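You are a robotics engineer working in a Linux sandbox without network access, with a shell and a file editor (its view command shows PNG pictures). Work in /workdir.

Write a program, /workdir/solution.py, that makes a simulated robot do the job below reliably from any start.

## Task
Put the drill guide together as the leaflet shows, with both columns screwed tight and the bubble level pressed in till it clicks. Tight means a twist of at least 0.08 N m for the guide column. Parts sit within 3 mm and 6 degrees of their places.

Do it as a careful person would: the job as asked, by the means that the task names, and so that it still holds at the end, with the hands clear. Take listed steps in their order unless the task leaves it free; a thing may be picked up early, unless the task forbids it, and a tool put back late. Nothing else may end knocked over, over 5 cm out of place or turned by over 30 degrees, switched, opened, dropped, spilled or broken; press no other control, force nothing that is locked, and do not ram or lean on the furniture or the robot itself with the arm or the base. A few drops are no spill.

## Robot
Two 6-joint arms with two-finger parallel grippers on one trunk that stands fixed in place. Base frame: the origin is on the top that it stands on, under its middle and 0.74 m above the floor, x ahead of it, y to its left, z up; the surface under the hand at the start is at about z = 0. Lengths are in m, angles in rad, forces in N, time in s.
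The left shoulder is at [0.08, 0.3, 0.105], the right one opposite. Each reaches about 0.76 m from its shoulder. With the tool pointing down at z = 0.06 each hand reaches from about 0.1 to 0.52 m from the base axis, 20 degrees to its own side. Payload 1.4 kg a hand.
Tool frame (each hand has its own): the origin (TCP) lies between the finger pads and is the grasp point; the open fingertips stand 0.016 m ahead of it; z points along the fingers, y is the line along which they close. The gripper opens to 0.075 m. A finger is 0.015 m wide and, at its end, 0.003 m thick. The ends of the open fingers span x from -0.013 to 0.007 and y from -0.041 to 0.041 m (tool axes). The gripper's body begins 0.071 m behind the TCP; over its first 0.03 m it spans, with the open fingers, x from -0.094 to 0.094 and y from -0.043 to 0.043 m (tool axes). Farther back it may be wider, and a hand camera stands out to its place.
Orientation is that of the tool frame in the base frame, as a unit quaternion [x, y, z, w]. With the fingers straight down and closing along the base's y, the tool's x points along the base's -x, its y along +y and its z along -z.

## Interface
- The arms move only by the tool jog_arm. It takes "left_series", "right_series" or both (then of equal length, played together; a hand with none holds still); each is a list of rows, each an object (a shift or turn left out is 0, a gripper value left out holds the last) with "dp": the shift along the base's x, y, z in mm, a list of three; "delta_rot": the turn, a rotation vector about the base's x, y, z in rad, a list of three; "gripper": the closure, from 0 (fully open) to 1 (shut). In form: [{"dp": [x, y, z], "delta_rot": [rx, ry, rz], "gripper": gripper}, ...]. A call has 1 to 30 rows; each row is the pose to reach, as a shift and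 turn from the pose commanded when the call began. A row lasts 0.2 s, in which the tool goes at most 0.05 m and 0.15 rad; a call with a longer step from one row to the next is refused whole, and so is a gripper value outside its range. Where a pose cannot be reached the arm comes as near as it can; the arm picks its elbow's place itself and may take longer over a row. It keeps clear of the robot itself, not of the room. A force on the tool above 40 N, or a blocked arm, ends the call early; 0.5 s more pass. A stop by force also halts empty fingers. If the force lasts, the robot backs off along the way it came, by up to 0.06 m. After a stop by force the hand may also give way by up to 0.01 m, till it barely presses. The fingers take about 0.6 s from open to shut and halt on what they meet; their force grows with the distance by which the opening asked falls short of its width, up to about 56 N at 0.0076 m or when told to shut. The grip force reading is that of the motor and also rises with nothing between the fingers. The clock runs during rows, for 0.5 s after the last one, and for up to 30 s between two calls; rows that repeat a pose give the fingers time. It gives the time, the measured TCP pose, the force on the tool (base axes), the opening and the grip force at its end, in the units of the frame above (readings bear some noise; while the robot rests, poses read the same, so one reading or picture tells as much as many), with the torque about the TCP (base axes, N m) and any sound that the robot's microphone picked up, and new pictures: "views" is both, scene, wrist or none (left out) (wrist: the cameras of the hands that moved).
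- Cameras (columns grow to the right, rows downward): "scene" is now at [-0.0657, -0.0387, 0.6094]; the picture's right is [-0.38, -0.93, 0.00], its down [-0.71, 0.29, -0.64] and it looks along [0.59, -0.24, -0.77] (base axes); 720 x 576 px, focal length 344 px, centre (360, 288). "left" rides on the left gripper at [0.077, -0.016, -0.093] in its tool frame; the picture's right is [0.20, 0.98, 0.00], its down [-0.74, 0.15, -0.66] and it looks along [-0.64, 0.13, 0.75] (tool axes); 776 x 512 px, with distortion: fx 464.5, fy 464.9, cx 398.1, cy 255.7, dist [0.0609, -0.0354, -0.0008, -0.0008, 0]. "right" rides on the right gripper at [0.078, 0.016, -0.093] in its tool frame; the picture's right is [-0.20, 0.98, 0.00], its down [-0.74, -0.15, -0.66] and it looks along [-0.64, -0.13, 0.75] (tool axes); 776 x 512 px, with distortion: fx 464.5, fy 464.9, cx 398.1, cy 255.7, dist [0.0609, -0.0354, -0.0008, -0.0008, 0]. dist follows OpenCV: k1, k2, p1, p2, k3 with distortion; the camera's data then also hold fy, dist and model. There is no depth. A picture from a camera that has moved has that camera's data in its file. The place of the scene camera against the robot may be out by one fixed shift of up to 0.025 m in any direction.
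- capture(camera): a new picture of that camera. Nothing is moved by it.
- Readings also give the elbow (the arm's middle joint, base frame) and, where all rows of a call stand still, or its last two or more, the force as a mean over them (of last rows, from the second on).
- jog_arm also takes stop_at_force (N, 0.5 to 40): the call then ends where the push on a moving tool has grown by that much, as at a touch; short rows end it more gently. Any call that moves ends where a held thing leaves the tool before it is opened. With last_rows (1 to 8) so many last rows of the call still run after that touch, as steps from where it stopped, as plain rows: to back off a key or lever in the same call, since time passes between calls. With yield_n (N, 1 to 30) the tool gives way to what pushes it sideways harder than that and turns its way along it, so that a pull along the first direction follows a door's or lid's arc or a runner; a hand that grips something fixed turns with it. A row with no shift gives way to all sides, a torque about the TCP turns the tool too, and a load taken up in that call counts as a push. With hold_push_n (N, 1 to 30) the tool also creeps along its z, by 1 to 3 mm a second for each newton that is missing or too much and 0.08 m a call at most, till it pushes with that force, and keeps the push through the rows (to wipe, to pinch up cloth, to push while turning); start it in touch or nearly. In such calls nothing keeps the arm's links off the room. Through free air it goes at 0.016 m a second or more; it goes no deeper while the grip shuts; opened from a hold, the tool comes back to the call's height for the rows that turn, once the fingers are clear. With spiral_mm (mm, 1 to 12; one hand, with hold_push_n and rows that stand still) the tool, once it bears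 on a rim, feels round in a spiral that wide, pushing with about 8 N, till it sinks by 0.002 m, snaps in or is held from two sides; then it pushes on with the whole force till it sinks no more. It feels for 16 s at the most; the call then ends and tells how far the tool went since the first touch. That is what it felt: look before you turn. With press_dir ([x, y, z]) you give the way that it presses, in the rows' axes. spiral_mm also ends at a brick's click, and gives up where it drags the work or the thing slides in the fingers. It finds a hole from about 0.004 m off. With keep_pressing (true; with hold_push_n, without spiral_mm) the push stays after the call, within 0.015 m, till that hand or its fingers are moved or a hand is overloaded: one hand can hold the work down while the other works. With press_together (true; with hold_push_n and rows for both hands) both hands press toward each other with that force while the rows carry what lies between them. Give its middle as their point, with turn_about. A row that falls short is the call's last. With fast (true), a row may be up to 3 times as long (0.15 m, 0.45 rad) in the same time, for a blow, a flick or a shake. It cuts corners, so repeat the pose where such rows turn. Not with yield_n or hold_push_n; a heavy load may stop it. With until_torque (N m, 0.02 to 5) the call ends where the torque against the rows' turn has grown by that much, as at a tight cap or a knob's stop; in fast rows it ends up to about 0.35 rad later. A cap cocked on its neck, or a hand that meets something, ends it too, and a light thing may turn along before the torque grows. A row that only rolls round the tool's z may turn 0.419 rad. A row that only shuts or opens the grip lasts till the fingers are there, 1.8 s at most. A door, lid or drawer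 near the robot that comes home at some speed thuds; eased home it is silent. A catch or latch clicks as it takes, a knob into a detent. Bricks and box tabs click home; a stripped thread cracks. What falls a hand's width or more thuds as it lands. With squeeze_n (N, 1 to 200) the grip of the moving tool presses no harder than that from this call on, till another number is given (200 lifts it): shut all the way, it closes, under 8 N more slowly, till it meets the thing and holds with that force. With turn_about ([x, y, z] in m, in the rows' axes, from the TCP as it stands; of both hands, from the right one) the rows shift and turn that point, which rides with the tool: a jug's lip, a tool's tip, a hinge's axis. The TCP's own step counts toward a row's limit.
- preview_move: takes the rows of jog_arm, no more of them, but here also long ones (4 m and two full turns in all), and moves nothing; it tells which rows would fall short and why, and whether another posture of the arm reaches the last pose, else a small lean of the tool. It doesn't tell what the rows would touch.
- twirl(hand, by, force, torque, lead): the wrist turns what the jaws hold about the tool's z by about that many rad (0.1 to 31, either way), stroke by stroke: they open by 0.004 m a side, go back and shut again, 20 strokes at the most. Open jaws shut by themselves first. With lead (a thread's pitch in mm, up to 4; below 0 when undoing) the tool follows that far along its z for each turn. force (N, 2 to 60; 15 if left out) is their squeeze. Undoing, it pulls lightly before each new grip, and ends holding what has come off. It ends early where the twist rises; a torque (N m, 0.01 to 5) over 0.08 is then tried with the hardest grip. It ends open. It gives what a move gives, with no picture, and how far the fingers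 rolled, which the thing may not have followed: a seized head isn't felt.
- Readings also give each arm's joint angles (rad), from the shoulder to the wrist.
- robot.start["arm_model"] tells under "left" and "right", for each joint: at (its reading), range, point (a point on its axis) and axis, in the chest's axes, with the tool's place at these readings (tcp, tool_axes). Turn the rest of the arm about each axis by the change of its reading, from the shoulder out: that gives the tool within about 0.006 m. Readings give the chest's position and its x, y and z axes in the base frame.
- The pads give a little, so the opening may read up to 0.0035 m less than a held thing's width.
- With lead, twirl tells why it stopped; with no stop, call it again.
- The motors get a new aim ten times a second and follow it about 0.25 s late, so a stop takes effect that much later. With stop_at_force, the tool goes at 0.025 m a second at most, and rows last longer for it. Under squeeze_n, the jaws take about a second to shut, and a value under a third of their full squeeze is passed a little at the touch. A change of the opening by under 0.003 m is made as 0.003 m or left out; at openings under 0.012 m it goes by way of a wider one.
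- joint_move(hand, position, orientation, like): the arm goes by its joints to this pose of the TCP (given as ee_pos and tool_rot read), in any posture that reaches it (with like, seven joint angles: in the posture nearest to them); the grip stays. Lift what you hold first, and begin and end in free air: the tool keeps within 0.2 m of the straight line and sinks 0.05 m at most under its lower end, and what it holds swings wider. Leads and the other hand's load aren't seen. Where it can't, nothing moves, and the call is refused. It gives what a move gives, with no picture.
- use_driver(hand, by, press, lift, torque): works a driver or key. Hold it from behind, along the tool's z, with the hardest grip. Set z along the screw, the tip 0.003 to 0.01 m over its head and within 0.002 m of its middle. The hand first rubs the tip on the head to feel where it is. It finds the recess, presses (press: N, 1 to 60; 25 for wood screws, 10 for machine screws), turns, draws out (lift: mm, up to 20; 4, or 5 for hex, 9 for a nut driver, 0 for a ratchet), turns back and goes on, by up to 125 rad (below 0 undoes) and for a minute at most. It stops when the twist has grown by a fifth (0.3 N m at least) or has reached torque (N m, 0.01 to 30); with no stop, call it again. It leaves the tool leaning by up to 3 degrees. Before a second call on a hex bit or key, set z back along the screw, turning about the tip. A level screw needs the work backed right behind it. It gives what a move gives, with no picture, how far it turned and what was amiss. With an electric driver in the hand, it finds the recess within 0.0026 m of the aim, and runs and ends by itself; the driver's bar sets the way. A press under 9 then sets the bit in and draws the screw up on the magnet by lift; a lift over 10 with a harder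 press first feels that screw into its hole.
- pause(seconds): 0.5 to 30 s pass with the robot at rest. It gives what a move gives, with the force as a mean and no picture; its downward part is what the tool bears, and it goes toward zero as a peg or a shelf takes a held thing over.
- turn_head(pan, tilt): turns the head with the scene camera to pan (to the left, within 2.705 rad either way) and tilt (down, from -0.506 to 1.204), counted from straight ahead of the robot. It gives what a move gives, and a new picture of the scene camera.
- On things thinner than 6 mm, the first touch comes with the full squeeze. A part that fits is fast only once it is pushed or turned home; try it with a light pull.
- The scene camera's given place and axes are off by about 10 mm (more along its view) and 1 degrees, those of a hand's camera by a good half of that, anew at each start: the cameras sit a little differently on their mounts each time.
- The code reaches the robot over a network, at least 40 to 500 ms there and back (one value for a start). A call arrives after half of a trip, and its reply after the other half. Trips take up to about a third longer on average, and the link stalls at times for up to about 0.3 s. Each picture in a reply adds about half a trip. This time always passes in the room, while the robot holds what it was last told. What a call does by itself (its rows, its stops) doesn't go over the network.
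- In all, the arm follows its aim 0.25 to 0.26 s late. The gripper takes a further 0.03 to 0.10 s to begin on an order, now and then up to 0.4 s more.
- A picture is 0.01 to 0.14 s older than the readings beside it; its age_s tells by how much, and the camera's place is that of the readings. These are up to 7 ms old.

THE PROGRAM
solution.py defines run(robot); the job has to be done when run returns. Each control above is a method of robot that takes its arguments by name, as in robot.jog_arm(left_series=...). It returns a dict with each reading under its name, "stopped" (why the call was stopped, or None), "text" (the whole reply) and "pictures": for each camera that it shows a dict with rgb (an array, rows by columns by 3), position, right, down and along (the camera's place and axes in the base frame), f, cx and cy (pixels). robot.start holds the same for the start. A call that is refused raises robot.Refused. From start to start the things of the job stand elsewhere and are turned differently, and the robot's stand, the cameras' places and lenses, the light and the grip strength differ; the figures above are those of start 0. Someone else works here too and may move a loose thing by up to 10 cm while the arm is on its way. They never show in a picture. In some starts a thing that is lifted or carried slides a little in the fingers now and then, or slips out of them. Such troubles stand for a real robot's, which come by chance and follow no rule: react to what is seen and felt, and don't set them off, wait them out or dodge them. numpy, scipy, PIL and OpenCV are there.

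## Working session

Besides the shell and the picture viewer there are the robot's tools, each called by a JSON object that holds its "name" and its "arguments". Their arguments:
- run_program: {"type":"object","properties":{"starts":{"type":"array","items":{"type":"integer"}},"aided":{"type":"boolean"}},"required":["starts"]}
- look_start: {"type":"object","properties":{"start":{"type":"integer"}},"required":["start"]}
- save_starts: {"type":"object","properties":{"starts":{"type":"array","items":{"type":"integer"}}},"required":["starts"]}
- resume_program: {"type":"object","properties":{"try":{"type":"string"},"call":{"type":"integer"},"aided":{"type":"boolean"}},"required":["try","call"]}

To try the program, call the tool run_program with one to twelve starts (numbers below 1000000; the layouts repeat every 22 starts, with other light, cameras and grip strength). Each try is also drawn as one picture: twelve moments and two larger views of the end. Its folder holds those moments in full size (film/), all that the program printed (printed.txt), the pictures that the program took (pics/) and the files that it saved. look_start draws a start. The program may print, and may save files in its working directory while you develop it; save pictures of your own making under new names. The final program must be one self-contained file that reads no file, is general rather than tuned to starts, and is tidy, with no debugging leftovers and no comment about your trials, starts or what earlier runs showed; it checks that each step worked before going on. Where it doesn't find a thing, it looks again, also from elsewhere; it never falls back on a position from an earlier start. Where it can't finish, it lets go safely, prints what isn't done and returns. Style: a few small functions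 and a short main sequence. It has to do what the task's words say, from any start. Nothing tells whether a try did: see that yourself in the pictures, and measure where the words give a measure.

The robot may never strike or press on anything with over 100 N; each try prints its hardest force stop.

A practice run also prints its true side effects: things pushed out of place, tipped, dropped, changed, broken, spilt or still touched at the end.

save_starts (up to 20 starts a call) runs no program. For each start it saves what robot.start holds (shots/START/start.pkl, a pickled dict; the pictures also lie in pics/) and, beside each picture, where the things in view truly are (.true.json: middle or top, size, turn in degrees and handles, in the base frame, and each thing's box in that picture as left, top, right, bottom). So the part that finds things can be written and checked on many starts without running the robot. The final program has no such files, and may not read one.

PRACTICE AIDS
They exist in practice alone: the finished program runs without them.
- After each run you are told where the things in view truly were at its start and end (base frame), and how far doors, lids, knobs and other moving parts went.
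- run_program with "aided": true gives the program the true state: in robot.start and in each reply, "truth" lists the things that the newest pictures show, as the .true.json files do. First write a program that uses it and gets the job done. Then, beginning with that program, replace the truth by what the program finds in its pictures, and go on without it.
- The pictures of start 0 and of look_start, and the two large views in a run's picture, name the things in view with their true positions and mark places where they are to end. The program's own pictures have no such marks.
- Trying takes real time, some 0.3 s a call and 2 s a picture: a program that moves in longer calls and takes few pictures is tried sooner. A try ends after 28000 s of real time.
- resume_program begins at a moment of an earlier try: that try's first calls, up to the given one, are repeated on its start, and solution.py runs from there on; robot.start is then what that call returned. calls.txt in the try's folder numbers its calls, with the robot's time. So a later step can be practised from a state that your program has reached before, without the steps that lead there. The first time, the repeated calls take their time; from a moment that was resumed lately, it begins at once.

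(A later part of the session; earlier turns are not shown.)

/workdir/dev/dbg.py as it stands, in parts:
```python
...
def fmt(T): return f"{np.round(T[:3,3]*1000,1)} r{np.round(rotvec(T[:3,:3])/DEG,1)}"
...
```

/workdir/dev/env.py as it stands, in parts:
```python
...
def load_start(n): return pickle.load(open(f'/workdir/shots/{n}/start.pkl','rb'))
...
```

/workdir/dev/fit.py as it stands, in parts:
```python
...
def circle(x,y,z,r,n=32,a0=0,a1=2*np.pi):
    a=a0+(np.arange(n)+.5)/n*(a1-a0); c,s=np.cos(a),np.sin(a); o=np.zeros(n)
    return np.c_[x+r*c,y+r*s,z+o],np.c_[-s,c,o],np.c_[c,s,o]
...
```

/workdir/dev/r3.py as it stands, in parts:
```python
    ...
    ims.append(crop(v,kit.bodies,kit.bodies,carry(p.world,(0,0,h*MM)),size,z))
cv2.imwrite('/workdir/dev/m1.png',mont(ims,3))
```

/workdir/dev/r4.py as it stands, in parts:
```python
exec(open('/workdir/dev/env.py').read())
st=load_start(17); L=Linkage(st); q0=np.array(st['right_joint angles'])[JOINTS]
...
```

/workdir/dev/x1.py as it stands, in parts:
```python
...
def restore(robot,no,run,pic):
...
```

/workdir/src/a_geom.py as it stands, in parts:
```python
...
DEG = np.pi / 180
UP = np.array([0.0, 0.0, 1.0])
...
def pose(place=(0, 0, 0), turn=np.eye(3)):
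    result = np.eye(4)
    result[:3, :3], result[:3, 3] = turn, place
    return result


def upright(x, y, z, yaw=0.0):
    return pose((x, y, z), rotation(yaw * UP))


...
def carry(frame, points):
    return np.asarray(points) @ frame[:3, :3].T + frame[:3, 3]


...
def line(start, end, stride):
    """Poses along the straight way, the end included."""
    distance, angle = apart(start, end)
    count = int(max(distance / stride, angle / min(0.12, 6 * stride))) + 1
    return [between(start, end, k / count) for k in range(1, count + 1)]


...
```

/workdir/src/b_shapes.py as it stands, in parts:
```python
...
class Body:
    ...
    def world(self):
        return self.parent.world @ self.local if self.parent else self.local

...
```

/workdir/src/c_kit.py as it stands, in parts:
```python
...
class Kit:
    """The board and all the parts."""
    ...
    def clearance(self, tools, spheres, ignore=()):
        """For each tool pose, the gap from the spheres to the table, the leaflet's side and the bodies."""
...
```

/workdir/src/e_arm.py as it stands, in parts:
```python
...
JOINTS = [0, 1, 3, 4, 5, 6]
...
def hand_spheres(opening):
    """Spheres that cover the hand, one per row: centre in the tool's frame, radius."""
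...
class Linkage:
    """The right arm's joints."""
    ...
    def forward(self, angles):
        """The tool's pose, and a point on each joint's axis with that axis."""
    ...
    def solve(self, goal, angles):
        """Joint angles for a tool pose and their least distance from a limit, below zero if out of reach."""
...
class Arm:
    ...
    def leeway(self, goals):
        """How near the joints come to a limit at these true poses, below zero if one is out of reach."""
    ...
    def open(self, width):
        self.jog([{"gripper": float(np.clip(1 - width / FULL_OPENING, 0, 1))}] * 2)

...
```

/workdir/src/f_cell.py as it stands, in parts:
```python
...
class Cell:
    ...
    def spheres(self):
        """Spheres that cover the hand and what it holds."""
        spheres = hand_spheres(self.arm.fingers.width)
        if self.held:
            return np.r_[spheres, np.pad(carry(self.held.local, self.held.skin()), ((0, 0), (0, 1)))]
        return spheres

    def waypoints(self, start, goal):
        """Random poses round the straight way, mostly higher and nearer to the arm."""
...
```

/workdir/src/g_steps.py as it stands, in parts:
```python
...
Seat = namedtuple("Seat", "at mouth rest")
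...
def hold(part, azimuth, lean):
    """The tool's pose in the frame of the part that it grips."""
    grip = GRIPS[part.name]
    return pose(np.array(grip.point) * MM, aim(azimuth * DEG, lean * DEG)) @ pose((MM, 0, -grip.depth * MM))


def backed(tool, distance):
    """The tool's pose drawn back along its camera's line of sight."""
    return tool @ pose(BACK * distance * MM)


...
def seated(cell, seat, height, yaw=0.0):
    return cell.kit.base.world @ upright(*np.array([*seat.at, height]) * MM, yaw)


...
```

```bash
cd /workdir && cat > dev/r5.py <<'EOF'
exec(open('/workdir/dev/env.py').read())
res=pickle.load(open('runs/014_start17/prev.pkl','rb')); L=Linkage(load_start(17))
print(L.points,L.axes,L.zero,L.limits,sep='\n')
from collections import Counter
import re
print(Counter(re.sub(r'[-\d.]+','#',t)[:230] for _,_,t in res))
rows=[]
for G,q,t in res:
    _,pts,_=L.forward(q)
    d=[np.hypot(*(p[:2]-L.points[0][:2])) for p in pts[3:]]
    rows.append(('body' in t, *np.round(np.array(d)*1000), *np.round(pts[3:,2]*1000), *np.round(q,2), round(np.arctan2(G[1,2],G[0,2])/DEG), round(np.arccos(-G[2,2])/DEG), round(1000*np.hypot(*(carry(G,np.array([-.044,0,-.2]))[:2]-L.points[0][:2]))) ))
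rows.sort(key=lambda r:r[-1])
for r in rows[:170:2]: print(*r)
EOF
python dev/r5.py
```

```text
[[ 0.06 -0.3   0.06]
 [ 0.08 -0.3   0.1 ]
 [ 0.19 -0.3   0.34]
 [ 0.44 -0.3   0.37]
 [ 0.48 -0.3   0.3 ]
 [ 0.44 -0.3   0.26]]
[[ 0.  0.  1.]
 [-0.  1.  0.]
 [-0.  1.  0.]
 [-0.  1.  0.]
 [-1. -0. -0.]
 [ 0.  0. -1.]]
[0.   0.43 1.27 1.43 1.57 0.01]
[[-2.58  3.02]
 [-1.54  2.06]
 [ 0.03  3.05]
 [-1.54  1.54]
 [ 0.03  3.11]
 [-2.06  2.06]]
Counter({'every row is in reach': 212, "right hand would fall short: row # (row #: the arm would meet the robot's body; short by # m and # rad; no clear posture reaches the last pose from here; it does with the tool turned by [#, #, #] rad about the base axes)": 38, "right hand would fall short: row # (row #: the arm would meet the robot's body; short by # m and # rad; no clear posture reaches the last pose from here)": 9, "right hand would fall short: row # (row #: the arm would meet the robot's body; short by # m and # rad; another posture of the arm reaches the last pose)": 1})
True 35.0 48.0 54.0 310.0 301.0 250.0 -0.03 -1.36 2.53 1.0 1.2 -0.25 24 58 12
True 12.0 69.0 68.0 339.0 317.0 265.0 0.97 -1.19 2.43 1.08 1.85 0.26 34 49 21
True 8.0 80.0 64.0 276.0 233.0 182.0 0.3 -1.24 2.71 1.13 1.54 -0.05 20 31 29
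True 20.0 93.0 78.0 367.0 325.0 274.0 0.79 -1.0 2.32 1.27 1.56 -0.02 46 32 42
True 24.0 96.0 81.0 315.0 272.0 222.0 0.18 -1.08 2.55 1.13 1.43 -0.23 26 32 45
True 41.0 112.0 95.0 349.0 304.0 256.0 0.28 -0.95 2.4 1.18 1.2 -0.57 55 36 63
False 24.0 104.0 96.0 362.0 335.0 290.0 0.35 -0.99 2.34 1.04 0.77 -0.65 76 60 64
False 57.0 118.0 91.0 379.0 321.0 275.0 0.69 -0.84 2.25 1.41 1.69 0.35 18 19 70
True 40.0 114.0 98.0 315.0 274.0 231.0 0.51 -1.0 2.54 1.03 0.84 -0.8 88 51 71
False 35.0 118.0 116.0 367.0 349.0 301.0 0.23 -0.94 2.32 0.89 0.91 -0.47 58 60 75
False 65.0 124.0 96.0 404.0 344.0 300.0 0.08 -0.76 2.13 1.48 1.43 -0.43 31 18 77
True 52.0 131.0 126.0 329.0 301.0 249.0 0.88 -0.93 2.47 0.85 1.55 -0.02 52 43 79
True 69.0 125.0 96.0 273.0 211.0 172.0 0.47 -0.88 2.69 1.09 1.0 -1.14 96 35 82
False 74.0 138.0 113.0 384.0 329.0 282.0 0.88 -0.76 2.21 1.33 1.54 -0.08 55 21 89
False 70.0 142.0 126.0 411.0 367.0 317.0 0.82 -0.73 2.1 1.25 1.46 -0.19 59 31 91
False 56.0 131.0 115.0 352.0 315.0 274.0 0.36 -0.88 2.37 1.03 0.66 -0.84 86 60 91
True 76.0 141.0 118.0 324.0 271.0 224.0 0.47 -0.82 2.47 1.09 1.63 0.15 18 23 92
False 74.0 137.0 112.0 336.0 281.0 244.0 -0.46 -0.82 2.43 1.17 0.78 -1.07 44 49 95
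False 63.0 147.0 155.0 223.0 216.0 163.0 0.46 -0.88 2.89 0.15 1.61 0.03 24 57 97
False 71.0 151.0 147.0 324.0 299.0 246.0 0.68 -0.84 2.48 0.73 1.68 0.11 30 45 100
False 68.0 150.0 150.0 258.0 240.0 189.0 0.5 -0.88 2.75 0.4 1.94 0.3 2 53 101
False 67.0 150.0 151.0 332.0 318.0 268.0 0.66 -0.86 2.45 0.63 2.02 0.32 7 57 102
False 73.0 153.0 148.0 357.0 330.0 279.0 0.87 -0.8 2.34 0.84 1.94 0.36 21 47 103
True 98.0 147.0 113.0 279.0 211.0 171.0 0.18 -0.72 2.63 1.09 1.56 -0.08 15 8 103
False 69.0 151.0 147.0 357.0 337.0 289.0 -0.13 -0.82 2.34 0.78 0.9 -0.51 39 59 107
True 107.0 146.0 107.0 284.0 210.0 175.0 0.8 -0.67 2.59 1.22 1.46 -1.58 136 7 107
False 100.0 151.0 118.0 344.0 278.0 237.0 0.58 -0.7 2.36 1.31 1.36 -0.9 86 15 107
True 78.0 157.0 151.0 293.0 266.0 216.0 -0.04 -0.83 2.6 0.61 1.13 -0.43 32 49 108
False 96.0 150.0 120.0 374.0 310.0 273.0 0.5 -0.69 2.24 1.37 0.97 -1.2 101 36 108
True 91.0 158.0 138.0 283.0 233.0 184.0 0.37 -0.76 2.62 0.83 1.66 0.19 9 26 108
False 73.0 155.0 150.0 222.0 200.0 151.0 0.49 -0.8 2.88 0.24 0.98 -0.48 71 55 109
False 93.0 158.0 134.0 284.0 231.0 188.0 -0.28 -0.74 2.62 0.87 0.99 -0.92 44 40 112
False 76.0 156.0 147.0 351.0 325.0 279.0 1.59 -0.8 2.36 0.81 2.32 0.62 38 58 112
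False 98.0 153.0 122.0 354.0 290.0 259.0 -0.6 -0.7 2.32 1.3 0.69 -1.29 46 52 113
False 81.0 163.0 165.0 272.0 257.0 205.0 0.23 -0.81 2.68 0.38 1.29 -0.22 34 53 114
False 82.0 163.0 160.0 326.0 304.0 254.0 0.46 -0.79 2.46 0.66 1.11 -0.4 61 52 115
False 81.0 165.0 172.0 310.0 303.0 252.0 0.56 -0.81 2.53 0.41 1.32 -0.16 49 59 116
False 97.0 165.0 146.0 292.0 244.0 195.0 0.67 -0.73 2.58 0.82 1.81 0.44 9 30 116
True 124.0 149.0 106.0 277.0 197.0 175.0 -0.31 -0.57 2.58 1.33 1.01 -1.93 89 34 117
False 82.0 164.0 165.0 240.0 225.0 174.0 -0.06 -0.77 2.8 0.21 1.12 -0.33 28 56 117
False 89.0 166.0 154.0 322.0 287.0 239.0 0.23 -0.76 2.47 0.77 1.05 -0.57 56 47 118
False 86.0 169.0 176.0 329.0 320.0 268.0 0.89 -0.77 2.45 0.49 1.36 -0.14 65 57 120
False 91.0 173.0 175.0 279.0 263.0 210.0 0.49 -0.75 2.64 0.38 1.7 0.1 19 51 122
True 111.0 170.0 142.0 286.0 227.0 182.0 -0.01 -0.65 2.57 0.93 1.4 -0.52 30 19 123
False 104.0 175.0 158.0 350.0 305.0 255.0 0.88 -0.68 2.33 0.96 1.46 -0.18 62 31 124
False 118.0 170.0 138.0 289.0 223.0 182.0 0.69 -0.61 2.55 1.03 1.36 -0.88 91 16 126
False 112.0 166.0 135.0 265.0 201.0 171.0 1.8 -0.63 2.65 0.9 2.49 1.3 22 53 126
False 90.0 171.0 166.0 295.0 273.0 225.0 0.65 -0.76 2.58 0.51 0.93 -0.52 83 57 126
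True 125.0 168.0 130.0 315.0 243.0 206.0 0.2 -0.59 2.44 1.25 1.54 -0.56 44 3 127
True 115.0 176.0 149.0 319.0 261.0 215.0 0.21 -0.64 2.44 1.03 1.62 0.16 2 18 128
False 96.0 179.0 183.0 307.0 293.0 241.0 0.36 -0.73 2.52 0.43 1.57 0.0 21 53 128
False 105.0 180.0 168.0 263.0 226.0 174.0 1.04 -0.66 2.67 0.51 1.69 0.17 48 36 129
False 113.0 177.0 152.0 399.0 345.0 301.0 0.67 -0.59 2.1 1.27 1.13 -0.84 92 33 130
False 130.0 173.0 135.0 333.0 261.0 226.0 0.69 -0.57 2.36 1.31 1.24 -1.44 122 19 132
False 102.0 183.0 181.0 342.0 320.0 268.0 0.95 -0.69 2.37 0.64 1.3 -0.25 76 49 132
False 106.0 183.0 175.0 302.0 269.0 217.0 1.01 -0.68 2.52 0.62 1.62 0.06 54 39 132
False 111.0 180.0 158.0 350.0 301.0 259.0 1.19 -0.64 2.32 1.0 2.28 0.92 6 47 135
False 101.0 183.0 181.0 327.0 309.0 260.0 -0.18 -0.7 2.43 0.55 1.02 -0.42 29 56 136
False 103.0 186.0 188.0 272.0 258.0 206.0 0.77 -0.68 2.64 0.27 1.2 -0.28 71 55 137
False 132.0 184.0 151.0 309.0 243.0 202.0 0.42 -0.56 2.45 1.07 1.41 -0.72 66 14 139
False 115.0 192.0 184.0 390.0 358.0 305.0 0.77 -0.6 2.14 0.91 1.45 -0.14 55 40 140
False 131.0 180.0 147.0 397.0 329.0 302.0 0.56 -0.53 2.08 1.45 0.67 -1.4 116 52 141
False 112.0 183.0 163.0 314.0 270.0 230.0 1.22 -0.65 2.47 0.8 2.44 0.92 3 56 141
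False 117.0 194.0 184.0 278.0 243.0 191.0 0.57 -0.61 2.6 0.5 1.47 -0.12 42 38 142
False 115.0 194.0 187.0 377.0 348.0 297.0 0.99 -0.61 2.2 0.82 1.83 0.28 35 44 143
False 108.0 191.0 190.0 344.0 327.0 277.0 1.4 -0.66 2.35 0.57 2.06 0.37 45 56 143
True 127.0 192.0 168.0 298.0 244.0 197.0 0.68 -0.57 2.5 0.83 1.37 -0.46 67 25 143
False 113.0 195.0 196.0 353.0 335.0 282.0 1.12 -0.64 2.31 0.61 1.7 0.11 54 50 144
True 140.0 188.0 152.0 279.0 210.0 171.0 0.22 -0.49 2.54 0.99 1.58 0.11 6 6 145
False 128.0 194.0 171.0 322.0 270.0 222.0 0.79 -0.58 2.4 0.91 1.72 0.34 24 25 145
False 128.0 194.0 173.0 367.0 315.0 267.0 0.11 -0.56 2.22 1.07 1.57 -0.0 7 24 145
False 137.0 190.0 158.0 386.0 321.0 282.0 0.74 -0.51 2.12 1.34 1.12 -1.14 110 28 146
False 118.0 193.0 180.0 329.0 292.0 244.0 0.42 -0.62 2.4 0.74 1.01 -0.64 71 47 146
False 128.0 196.0 175.0 366.0 316.0 271.0 -0.23 -0.56 2.23 1.03 1.09 -0.76 37 37 148
False 149.0 188.0 148.0 295.0 221.0 186.0 0.42 -0.47 2.46 1.16 1.64 -1.41 -75 4 149
False 136.0 191.0 160.0 282.0 218.0 184.0 0.47 -0.52 2.54 0.89 0.82 -1.24 103 44 149
True 132.0 201.0 181.0 277.0 229.0 180.0 0.7 -0.53 2.56 0.64 1.37 -0.38 64 29 151
False 120.0 202.0 205.0 301.0 286.0 233.0 1.0 -0.61 2.5 0.36 1.72 0.12 47 52 151
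False 125.0 204.0 199.0 236.0 209.0 156.0 0.4 -0.5 2.72 0.17 1.49 -0.09 30 43 152
False 121.0 196.0 179.0 272.0 234.0 191.0 0.75 -0.58 2.61 0.51 0.76 -0.81 104 56 152
False 150.0 198.0 163.0 418.0 349.0 310.0 0.75 -0.44 1.95 1.51 1.56 -0.09 48 7 154
False 156.0 193.0 154.0 346.0 270.0 243.0 0.33 -0.46 2.25 1.38 0.96 -1.63 112 35 155
False 135.0 205.0 186.0 355.0 309.0 263.0 1.36 -0.54 2.26 0.93 2.05 0.71 30 39 157
False 129.0 210.0 209.0 309.0 288.0 235.0 0.32 -0.57 2.45 0.44 1.48 -0.08 25 48 158
False 148.0 208.0 182.0 366.0 308.0 263.0 0.81 -0.48 2.19 1.12 1.44 -0.39 70 20 160
```

```bash
cd /workdir && cat > dev/r5.py <<'EOF'
exec(open('/workdir/dev/env.py').read())
res=pickle.load(open('runs/014_start17/prev.pkl','rb')); L=Linkage(load_start(17))
def seg(P,a,b):
    t=np.clip((P-a)@(b-a)/((b-a)@(b-a)),0,1); return np.linalg.norm(P-a-t[:,None]*(b-a),axis=1)
S=hand_spheres(0.075); y=np.array(['body' in t for _,_,t in res]); F={}
for G,q,t in res:
    _,pts,_=L.forward(q); P=carry(G,S[:,:3])
    f={}
    for top in (0.06,0.1,0.14):
        f['hand-base%g'%top]=(seg(P,np.array([.06,-.3,0]),np.array([.06,-.3,top]))-S[:,3]).min()
    f['hand-upper']=(seg(P,pts[1],pts[2])-S[:,3]).min()
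    f['hand-shoulder']=(np.linalg.norm(P-pts[1],axis=1)-S[:,3]).min()
    for x in (0,-.044,-.09):
        for z in (-.08,-.12,-.16):
            p=carry(G,np.array([[x,0,z]]))
            f[f'pt{x},{z}-sh']=np.linalg.norm(p-pts[1]); f[f'pt{x},{z}-up']=seg(p,pts[1],pts[2])[0]; f[f'pt{x},{z}-b']=seg(p,np.array([.06,-.3,0]),np.array([.06,-.3,.1]))[0]
    for k in (3,4,5): f[f'j{k}-sh']=np.linalg.norm(pts[k]-pts[1])
    for k,v in f.items(): F.setdefault(k,[]).append(v)
out=[]
for k,v in F.items():
    v=np.array(v); thr=v[y].max(); out.append(((v[~y]<thr).sum(),k,round(thr*1000),round(v[~y].min()*1000)))
for o in sorted(out)[:10]: print(o)
k=sorted(out)[0][1]; v=np.array(F[k]); print([(round(v[i]*1000),int(y[i])) for i in np.argsort(v)[:90]])
EOF
python dev/r5.py
```

```text
(np.int64(33), 'pt0,-0.12-sh', 146, 99)
(np.int64(39), 'pt0,-0.12-b', 167, 118)
(np.int64(39), 'pt0,-0.12-up', 146, 99)
(np.int64(44), 'j5-sh', 183, 117)
(np.int64(46), 'pt-0.044,-0.12-sh', 181, 117)
(np.int64(49), 'pt-0.044,-0.12-b', 201, 137)
(np.int64(52), 'pt-0.044,-0.16-up', 189, 121)
(np.int64(54), 'pt-0.044,-0.12-up', 181, 117)
(np.int64(54), 'pt-0.044,-0.16-b', 211, 141)
(np.int64(56), 'j4-sh', 232, 159)
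[(38, 1), (47, 1), (71, 1), (72, 1), (76, 1), (81, 1), (86, 1), (86, 1), (89, 1), (92, 1), (98, 1), (98, 1), (98, 1), (99, 0), (100, 1), (101, 1), (101, 1), (102, 1), (103, 1), (103, 1), (104, 1), (104, 1), (105, 1), (105, 0), (107, 1), (109, 1), (109, 1), (110, 0), (110, 0), (111, 1), (111, 1), (113, 0), (114, 0), (114, 1), (114, 0), (114, 0), (115, 0), (116, 1), (117, 0), (118, 0), (118, 1), (120, 1), (121, 0), (121, 0), (123, 0), (123, 1), (124, 0), (124, 0), (125, 0), (125, 1), (126, 1), (127, 1), (127, 1), (128, 1), (128, 0), (129, 0), (130, 1), (130, 0), (130, 0), (132, 0), (133, 1), (134, 1), (134, 1), (134, 0), (134, 0), (135, 0), (136, 1), (136, 0), (138, 0), (138, 1), (138, 1), (138, 1), (139, 0), (140, 1), (140, 0), (140, 0), (141, 0), (142, 1), (146, 0), (146, 0), (146, 1), (146, 0), (148, 0), (148, 0), (148, 0), (148, 0), (149, 0), (149, 0), (149, 0), (149, 0)]
```

```bash
cd /workdir && cat >> dev/r5.py <<'EOF'
print()
Gs=np.array([G for G,_,_ in res]); E=np.array([L.forward(q)[1] for _,q,_ in res]); out=[]
for x in np.arange(0,.16,.015):
  for yy in (-.02,0,.02,.04):
    for z in np.arange(-.18,-.04,.015):
      P=Gs[:,:3,:3]@np.array([x,yy,z])+Gs[:,:3,3]
      for nm,v in [('sh',np.linalg.norm(P-E[:,1],axis=1)),('b',np.hypot(P[:,0]-.06,P[:,1]+.3))]+[(f'b{h}',np.linalg.norm(P-(.06,-.3,h),axis=1)) for h in (.03,.06,.09,.12)]:
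        thr=v[y].max(); out.append((int((v[~y]<thr).sum()),nm,round(x,3),yy,round(z,3),round(thr*1000),round(v[~y].min()*1000)))
for o in sorted(out)[:10]: print(o)
EOF
python dev/r5.py | tail -10
```

```text
(31, 'b0.09', np.float64(0.0), 0, np.float64(-0.12), 168, 124)
(33, 'sh', np.float64(0.0), 0, np.float64(-0.12), 146, 99)
(34, 'b0.06', np.float64(0.0), 0, np.float64(-0.105), 183, 132)
(38, 'b0.06', np.float64(0.0), 0, np.float64(-0.12), 189, 133)
(38, 'b0.12', np.float64(0.0), 0, np.float64(-0.135), 156, 111)
(39, 'b0.03', np.float64(0.015), 0, np.float64(-0.09), 189, 135)
(41, 'b0.03', np.float64(0.0), 0, np.float64(-0.09), 200, 141)
(41, 'b0.09', np.float64(0.0), -0.02, np.float64(-0.105), 173, 119)
(41, 'sh', np.float64(0.0), -0.02, np.float64(-0.105), 151, 96)
(42, 'b0.06', np.float64(0.0), -0.02, np.float64(-0.105), 190, 130)
```

```bash
cd /workdir && cat > dev/r6.py <<'EOF'
exec(open('/workdir/dev/env.py').read())
import matplotlib; matplotlib.use('Agg'); import matplotlib.pyplot as plt
res=pickle.load(open('runs/014_start17/prev.pkl','rb')); y=np.array(['body' in t for _,_,t in res]); Q=np.array([q for _,q,_ in res])
f,a=plt.subplots(2,3,figsize=(15,9)); a=a.ravel()
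for ax,(i,j) in zip(a,[(2,3),(1,2),(2,5),(4,5),(3,4),(0,2)]):
    ax.scatter(Q[:,i],Q[:,j],c=np.where(y,'r','b'),s=12); ax.set_xlabel(i); ax.set_ylabel(j)
plt.savefig('dev/m1.png')
EOF
python dev/r6.py || python - <<'EOF'
exec(open('/workdir/dev/env.py').read())
res=pickle.load(open('runs/014_start17/prev.pkl','rb')); y=np.array(['body' in t for _,_,t in res]); Q=np.array([q for _,q,_ in res])
ims=[]
for (i,j) in [(2,3),(1,2),(2,5),(4,5),(3,4),(0,2)]:
    im=np.full((400,400,3),255,np.uint8); lo,hi=Q.min(0),Q.max(0)
    for q,b in zip(Q,y):
        u=(q-lo)/(hi-lo)*380+10; cv2.circle(im,(int(u[i]),400-int(u[j])),3,(0,0,255) if b else (255,0,0),-1)
    cv2.putText(im,f'x q{i} {lo[i]:.2f}..{hi[i]:.2f} y q{j} {lo[j]:.2f}..{hi[j]:.2f}',(5,15),0,.5,(0,0,0),1); cv2.rectangle(im,(0,0),(399,399),(0,0,0)); ims.append(im)
cv2.imwrite('dev/m1.png',np.vstack([np.hstack(ims[:3]),np.hstack(ims[3:])]))
EOF
```

```text
Traceback (most recent call last):
  File "/workdir/dev/r6.py", line 2, in <module>
    import matplotlib; matplotlib.use('Agg'); import matplotlib.pyplot as plt
    ^^^^^^^^^^^^^^^^^
ModuleNotFoundError: No module named 'matplotlib'
```

View /workdir/dev/m1.png

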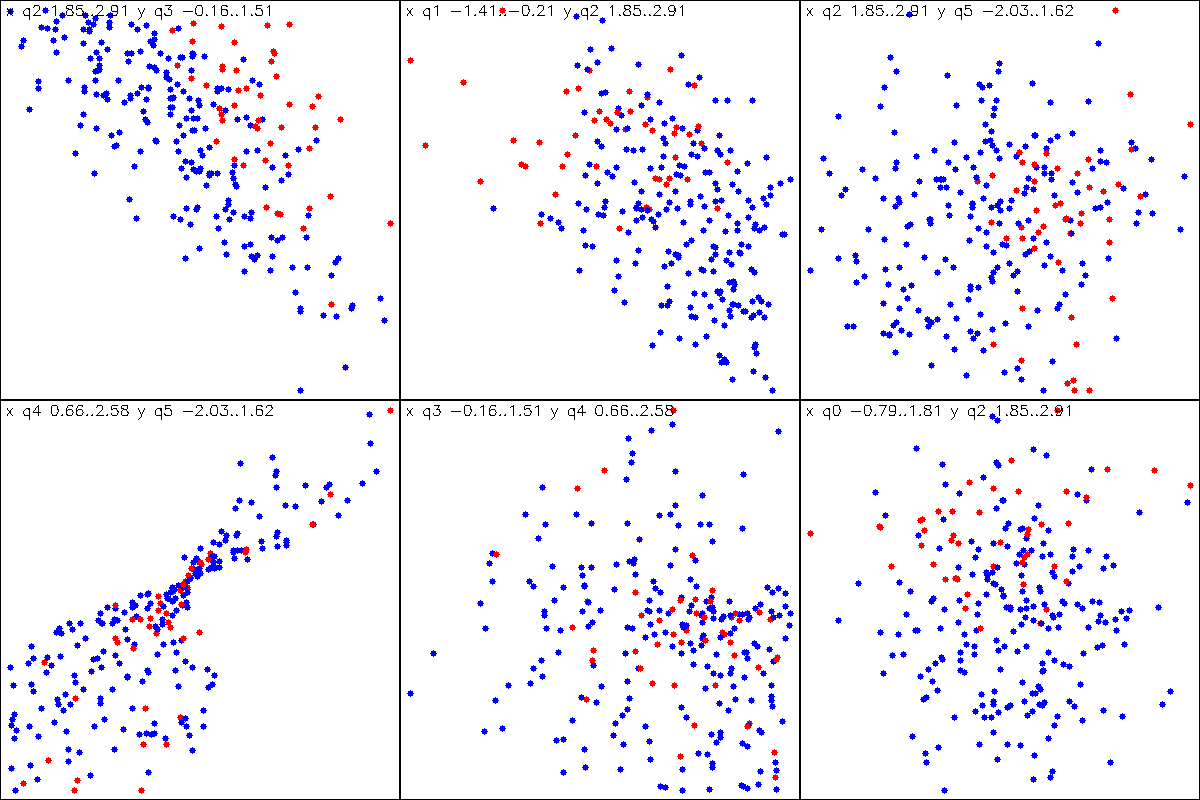

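```bash
cd /workdir && cat > dev/r6.py <<'EOF'
exec(open('/workdir/dev/env.py').read())
res=pickle.load(open('runs/014_start17/prev.pkl','rb')); y=np.array(['body' in t for _,_,t in res]); L=Linkage(load_start(17))
Gs=np.array([G for G,_,_ in res]); E=np.array([L.forward(q)[1] for _,q,_ in res]); out=[]
a,b=E[:,1],E[:,2]
for x in np.arange(0,.2,.015):
  for yy in (-.02,0,.02,.04):
    for z in np.arange(-.2,0,.015):
      P=Gs[:,:3,:3]@np.array([x,yy,z])+Gs[:,:3,3]
      t=np.clip(((P-a)*(b-a)).sum(1)/((b-a)**2).sum(1),-.4,1); v=np.linalg.norm(P-a-t[:,None]*(b-a),axis=1)
      thr=v[y].max(); out.append((int((v[~y]<thr).sum()),round(x,3),yy,round(z,3),round(thr*1000),round(v[~y].min()*1000)))
for o in sorted(out)[:6]: print(o)
Q=np.array([q for _,q,_ in res])
for k in (0.3,.4,.5,.6,.7):
    v=Q[:,2]+k*Q[:,3]; print(k,v[y].min(),(v[~y]>v[y].min()).sum(), v[~y].max())
P=Gs[:,:3,:3]@np.array([.086,.016,-.102])+Gs[:,:3,3]
t=np.clip(((P-a)*(b-a)).sum(1)/((b-a)**2).sum(1),-.4,1); v=np.linalg.norm(P-a-t[:,None]*(b-a),axis=1)
print([(round(v[i]*1000),int(y[i])) for i in np.argsort(v)[:130]])
for i in np.where(y)[0]:
    if v[i]>.07: print(np.round(Q[i],2),round(v[i]*1000),np.round(Gs[i,:3,3]*1000),res[i][2][60:150])
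EOF
python dev/r6.py
```

```text
(32, np.float64(0.0), 0, np.float64(-0.11), 136, 86)
(35, np.float64(0.0), 0, np.float64(-0.095), 135, 88)
(37, np.float64(0.0), 0, np.float64(-0.125), 142, 84)
(37, np.float64(0.015), 0, np.float64(-0.095), 125, 73)
(39, np.float64(0.015), 0, np.float64(-0.08), 123, 73)
(40, np.float64(0.0), 0.02, np.float64(-0.125), 138, 75)
0.3 2.6967911183120035 59 2.9836963196276303
0.4 2.7969740885981533 50 3.0772181547055864
0.5 2.8533516731888775 78 3.1707399897835424
0.6 2.8751416076220133 115 3.2750586726754287
0.7 2.896931542055149 159 3.4042291224673886
[(6, 1), (7, 0), (12, 0), (14, 1), (17, 1), (18, 0), (18, 1), (19, 1), (21, 1), (24, 1), (28, 1), (29, 1), (30, 0), (33, 1), (34, 0), (35, 1), (35, 1), (36, 1), (37, 0), (38, 1), (40, 1), (40, 1), (41, 0), (43, 1), (43, 1), (44, 1), (44, 1), (44, 1), (44, 0), (45, 1), (45, 0), (46, 1), (47, 1), (47, 1), (48, 1), (48, 0), (48, 1), (48, 0), (49, 1), (49, 0), (49, 1), (51, 0), (52, 1), (52, 1), (53, 1), (55, 1), (55, 1), (55, 0), (57, 0), (57, 0), (58, 1), (58, 0), (58, 0), (59, 0), (59, 1), (59, 1), (60, 0), (62, 1), (62, 0), (63, 0), (63, 0), (63, 0), (63, 0), (65, 0), (65, 0), (65, 0), (65, 0), (66, 0), (66, 0), (66, 1), (68, 0), (68, 0), (68, 0), (69, 1), (69, 0), (69, 0), (70, 0), (70, 0), (70, 0), (71, 0), (71, 0), (72, 0), (72, 0), (74, 0), (74, 0), (75, 0), (75, 0), (75, 0), (75, 0), (75, 0), (75, 0), (76, 0), (78, 0), (79, 0), (79, 0), (80, 0), (80, 0), (80, 0), (81, 0), (81, 0), (82, 0), (82, 0), (83, 0), (83, 0), (83, 0), (83, 0), (84, 0), (85, 0), (85, 0), (86, 0), (86, 0), (87, 0), (87, 0), (88, 0), (88, 0), (89, 0), (90, 0), (90, 1), (90, 0), (91, 0), (91, 0), (91, 0), (91, 0), (92, 0), (92, 0), (93, 0), (94, 0), (95, 0), (95, 0), (95, 0)]
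[ 0.57 -0.67  2.36  1.45  1.34 -1.59] 150 [ 153. -246.   96.] t the robot's body; short by 0.011 m and 0.087 rad; no clear posture reaches the last pose
[ 0.13 -0.62  2.44  1.44  0.86 -1.74] 90 [ 149. -212.   91.] t the robot's body; short by 0.008 m and 0.052 rad; no clear posture reaches the last pose
[-0.31 -0.57  2.58  1.33  1.01 -1.93] 99 [ 165. -277.   42.] t the robot's body; short by 0.033 m and 0.227 rad; no clear posture reaches the last pose
[ 0.8  -0.67  2.59  1.22  1.46 -1.58] 142 [ 152. -241.   40.] t the robot's body; short by 0.03 m and 0.279 rad; no clear posture reaches the last pose 
[-0.32 -0.5   2.59  1.32  0.99 -2.03] 102 [ 167. -274.   37.] t the robot's body; short by 0.029 m and 0.192 rad; no clear posture reaches the last pose
[ 0.7  -0.73  2.58  1.28  1.53 -1.33] 130 [ 150. -270.   50.] t the robot's body; short by 0.037 m and 0.279 rad; no clear posture reaches the last pose
[ 0.09 -0.81  2.63  1.44  1.33 -2.03] 123 [ 130. -292.   40.] t the robot's body; short by 0.057 m and 0.419 rad; no clear posture reaches the last pose
[ 0.21 -0.64  2.44  1.26  1.35 -1.24] 121 [ 177. -279.   73.] t the robot's body; short by 0.009 m and 0.052 rad; no clear posture reaches the last pose
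```

```bash
cd /workdir && cat > dev/r6.py <<'EOF'
exec(open('/workdir/dev/env.py').read())
res=pickle.load(open('runs/014_start17/prev.pkl','rb')); y=np.array(['body' in t for _,_,t in res]); st=load_start(17); L=Linkage(st); q0=np.array(st['right_joint angles'])[JOINTS]
def feats(G,q):
    pts=L.forward(q)[1]; a,b=pts[1],pts[2]; P=carry(G,np.array([.086,.016,-.102])); t=np.clip((P-a)@(b-a)/((b-a)@(b-a)),-.4,1)
    return q[2]+.4*q[3], np.linalg.norm(P-a-t*(b-a)), np.linalg.norm(carry(G,np.array([0,0,-.12]))-a)
F=np.array([feats(G,q) for G,q,_ in res]); print('cam min under rule',np.sort(F[F[:,0]<2.79,1])[:8], np.sort(F[F[:,2]>.146,1])[:8])
kit=Kit()
for b in ((.4,-.152,4),(.4,-.135,0),(.4,-.119,-4)):
  kit.board.local=upright(b[0],b[1],0,b[2]*DEG); print(b)
  for part,lean in ((kit.parts['spring'][1],45),(kit.parts['bushing'][0],5),(kit.parts['bushing'][0],15),(kit.parts['column'][1],26),(kit.parts['pin'][1],15)):
    row=[]
    for az in range(0,131,15):
        worst=[]
        for back in (0,30):
            G=backed(part.world@hold(part,az,lean),back); q=q0
            for p in line(L.tool,G,.05): q,m=L.solve(p,q)
            worst.append(feats(G,q))
        w=np.array(worst); row.append(f'{w[:,0].max():.2f}/{w[:,1].min()*1000:3.0f}/{w[:,2].min()*1000:3.0f}')
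    print(f'{part.name:8}',lean,*row)
EOF
python dev/r6.py
```

```text
cam min under rule [0.06 0.06 0.06 0.06 0.07 0.07 0.07 0.07] [0.05 0.06 0.06 0.06 0.06 0.06 0.07 0.07]
(0.4, -0.152, 4)
spring   45 2.95/ 87/121 3.00/ 49/ 96 3.04/ 28/ 81 3.04/  6/ 80 3.01/ 23/ 95 2.95/ 59/119 2.89/103/148 2.81/151/174 2.76/194/197
bushing  5 2.87/ 79/127 2.86/ 52/124 2.86/ 34/124 2.87/ 44/126 2.87/ 67/130 2.87/ 91/135 2.88/117/137 2.91/140/140 2.93/161/143
bushing  15 2.94/ 71/106 2.95/ 42/101 2.95/ 13/100 2.95/ 33/104 2.94/ 60/112 2.93/ 89/122 2.92/116/130 2.93/140/138 2.94/163/146
column   26 2.64/191/202 2.67/158/185 2.69/121/171 2.71/ 89/163 2.71/ 71/161 2.70/ 80/166 2.68/109/177 2.66/143/193 2.62/175/209
pin      15 2.78/ 86/145 2.78/ 59/142 2.78/ 54/143 2.78/ 75/149 2.77/105/159 2.76/134/171 2.75/162/180 2.75/190/188 2.76/215/196
(0.4, -0.135, 0)
spring   45 2.84/138/156 2.91/ 84/128 2.96/ 45/107 2.98/ 21/ 97 2.97/  6/102 2.93/ 41/120 2.86/ 91/146 2.79/140/176 2.72/186/201
bushing  5 2.83/113/143 2.82/ 87/138 2.82/ 60/135 2.82/ 44/135 2.82/ 53/137 2.82/ 76/141 2.83/101/147 2.84/126/150 2.86/150/153
bushing  15 2.90/106/125 2.90/ 77/116 2.91/ 46/111 2.91/ 22/110 2.90/ 41/114 2.90/ 68/123 2.89/ 96/134 2.88/124/143 2.88/150/151
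column   26 2.52/231/236 2.56/197/218 2.59/159/202 2.61/125/190 2.62/101/185 2.62/ 98/187 2.60/117/196 2.57/150/210 2.54/185/228
pin      15 2.75/117/158 2.75/ 85/151 2.76/ 62/149 2.75/ 63/151 2.75/ 87/158 2.74/118/168 2.73/146/181 2.72/175/189 2.73/203/198
(0.4, -0.119, -4)
spring   45 2.72/189/192 2.80/135/163 2.86/ 82/138 2.90/ 44/121 2.91/ 20/118 2.88/ 36/128 2.83/ 80/150 2.76/135/178 2.68/183/208
bushing  5 2.77/148/164 2.76/122/157 2.76/ 93/153 2.76/ 68/150 2.76/ 58/151 2.76/ 69/153 2.76/ 94/158 2.77/118/164 2.78/144/168
bushing  15 2.83/141/150 2.84/113/139 2.84/ 82/130 2.85/ 51/125 2.85/ 36/125 2.84/ 56/130 2.84/ 85/139 2.83/114/151 2.81/142/161
column   26 2.39/267/269 2.44/235/251 2.48/197/233 2.50/162/220 2.52/134/212 2.52/123/211 2.51/133/218 2.48/160/230 2.45/195/247
pin      15 2.70/149/176 2.71/116/166 2.72/ 86/160 2.72/ 70/159 2.71/ 78/163 2.71/104/171 2.69/135/182 2.68/164/195 2.68/193/203
```

```bash
cd /workdir && cat dev/dims.py; cat dev/mont.py
```

```text
exec(open('/workdir/dev/env.py').read())
from collections import defaultdict
G=defaultdict(list); only=sys.argv[2].split(',') if len(sys.argv)>2 else None
for r in sys.argv[1].split(','):
    r,_,step=r.partition(':')
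    L=pickle.load(open(run_dir(r)+'/log.pkl','rb'))
    for e in L[::int(step or 1)]:
        kit,tool,v,e=replay(r,e['n'])
        if only and not any(len(v.outline(b,kit.bodies))>20 for b in kit.bodies if b.name in only): continue
        v.fit(kit.bodies,{tool:doubt(.5,.5,1,1)},(3,2))
        eye=v.camera.world[:3,3]
        for b in kit.bodies:
            if only and b.name not in only: continue
            rows=v.outline(b,kit.bodies)
            if not len(rows): continue
            px,n,_=v.pixels(b,rows); f,_,w=v.match(b,rows,4); d=((f-px)*n).sum(1)
            depth=carry(inverse(v.camera.world)@b.world,rows[:,:3])[:,2]; le=carry(inverse(b.world),eye)
            for row,x,ww,z in zip(rows,d,w,depth):
                side=abs(row[5])>.9; front=((le-row[:3])[:2]@row[6:8])>0
                rad=round(np.hypot(*row[:2])*1000) if b.name not in('board','base','carriage') else 0
                hole=(not side) and abs(row[8])<1e-6
                if side: key=(b.name,'side',rad if b.name!='base' else int(row[2]>.030))
                else: key=(b.name,'hole' if hole else 'rim',int(round(row[2]*1000/2)*2),'front' if front else 'back', ('x' if abs(row[6])>abs(row[7]) else 'y') if b.name=='board' else '')
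                G[key].append((x*z/465*1000,ww>.2))
for k in sorted(G,key=str):
    a=np.array(G[k]); ok=a[a[:,1]>0,0]
    if len(ok)>25: print(k,len(a),f'seen {len(ok)/len(a):.2f} med {np.median(ok):.2f} mad {np.median(abs(ok-np.median(ok))):.2f}')
import cv2,numpy as np,sys
def mont(ims,cols,scale=1.0):
    h=max(i.shape[0] for i in ims); w=max(i.shape[1] for i in ims)
    rows=(len(ims)+cols-1)//cols
    M=np.zeros((rows*h,cols*w,3),np.uint8)
    for k,i in enumerate(ims):
        r,c=divmod(k,cols); M[r*h:r*h+i.shape[0],c*w:c*w+i.shape[1]]=i
    if scale!=1: M=cv2.resize(M,None,fx=scale,fy=scale,interpolation=cv2.INTER_AREA if scale<1 else cv2.INTER_CUBIC)
    return M
if __name__=='__main__':
    out=sys.argv[1]; cols=int(sys.argv[2]); sc=float(sys.argv[3])
    ims=[]
    for f in sys.argv[4:]:
        i=cv2.imread(f); cv2.putText(i,f[-28:],(5,20),0,0.6,(0,255,255),2); ims.append(i)
    cv2.imwrite(out,mont(ims,cols,sc))
```

```bash
cd /workdir && cat > dev/r7.py <<'EOF'
exec(open('/workdir/dev/env.py').read())
exec(open('/workdir/dev/x1.py').read().split('def _wrap')[0])
class R: pass
r=R(); r.start=load_start(17)
e=pickle.load(open('runs/013_start17/log.pkl','rb'))[-1]
now=dict(r.start); now['right_ee_pos']=e['read'][:3,3]; now['right_tool_rot']=Rotation.from_matrix(e['read'][:3,:3]).as_quat(); q=np.zeros(7); q[JOINTS]=e['q']; now['right_joint angles']=q; now['right_width']=0.034
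r.start=now; c=restore(r,17,'013_start17',228)
sp=c.kit.parts['spindle'][0]
print('start gap',c.kit.clearance([c.arm.tool.world],c.spheres()),'leeway',c.arm.leeway([c.arm.tool.world]))
for lean in (45,50,55,60,65):
    row=[]
    for az in range(0,91,10):
        T=sp.world@hold(sp,az,lean); P=[backed(T,50),backed(T,25),T,pose(.064*UP)@T]
        row.append(f"{c.arm.leeway(P):5.2f}/{c.kit.clearance(P,hand_spheres(.034),[sp]).min()*1000:3.0f}")
    print(lean,*row)
for lean in (45,50,55,60,65):
    row=[]
    for az in range(20,111,10):
        P=[seated(c,Seat((0,0),0,0),h)@hold(sp,az,lean) for h in (142,80,33)]
        row.append(f"{c.arm.leeway(P):5.2f}/{c.kit.clearance(P,hand_spheres(.034),[sp]).min()*1000:3.0f}")
    print(lean,*row)
G=backed(sp.world@hold(sp,60,55),50); print(fmt(G))
W=list(c.waypoints(c.arm.tool.world,G)); print(np.mean([c.arm.leeway([w])>.02 for w in W]),np.mean(c.kit.clearance(W,c.spheres())>.016))
print([round(c.arm.leeway([p]),2) for p in line(c.arm.tool.world,G,.03)]); print(c.kit.clearance(line(c.arm.tool.world,G,.03),c.spheres())*1000)
EOF
python dev/r7.py
```

```text
start gap [0.01] leeway 0.5880117269224662
45 -1.00/ 13 -1.00/-14  0.36/-23  0.30/-14 -1.00/  7 -1.00/ 31 -1.00/ 42 -1.00/ 42 -1.00/ 42 -1.00/ 42
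50  0.62/ 12  0.76/-21  0.80/-31  0.79/-17  0.71/  6  0.50/ 31 -1.00/ 42 -1.00/ 42 -1.00/ 42 -1.00/ 42
55  0.90/  7  0.99/-21  1.02/-27  1.01/-17  0.95/  6  0.83/ 31  0.56/ 40 -1.00/ 40 -1.00/ 40 -1.00/ 40
60  1.05/  4  1.18/-11  1.21/-25  1.20/-14  1.15/  7  0.98/ 31  0.81/ 38  0.39/ 38 -1.00/ 38 -1.00/ 38
65  1.02/ -6  1.20/-15  1.16/-27  1.17/-12  1.15/  9  0.94/ 27  0.75/ 36  0.59/ 36 -1.00/ 35 -1.00/ 35
45  0.57/ -1  0.59/ -7  0.57/-10  0.52/ -7  0.43/ -1  0.30/  4  0.12/  8 -0.13/  9 -1.00/  8 -1.00/  4
50  0.71/ -4  0.73/-10  0.71/-13  0.65/ -7  0.56/ -1  0.42/  5  0.22/  9 -0.04/  9 -0.44/  9 -1.00/  5
55  0.85/ -7  0.87/-12  0.85/-13  0.79/ -7  0.70/ -0  0.55/  5  0.33/  9  0.04/  9 -0.36/  9 -1.00/  5
60  0.83/ -7  0.82/-14  0.83/-13  0.88/ -6  0.84/  0  0.68/  6  0.44/  9  0.11/  9 -0.33/  9 -1.00/  6
65  0.73/ -7  0.72/-15  0.73/-13  0.78/ -6  0.85/  1  0.67/  6  0.53/ 10  0.19/ 10 -0.32/ 10 -1.00/  6
[ 572.7 -111.5  124.4] r[-64.1 111.4  33.3]
0.9566666666666667 0.5433333333333333
[np.float64(0.72), np.float64(0.84), np.float64(0.94), np.float64(1.02), np.float64(1.08), np.float64(1.12), np.float64(1.14), np.float64(1.09), np.float64(0.97), np.float64(0.87)]
[ -2.2   -3.26  -4.41  -5.78  -6.85  -9.39 -11.24  10.73  32.19  30.43]
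```

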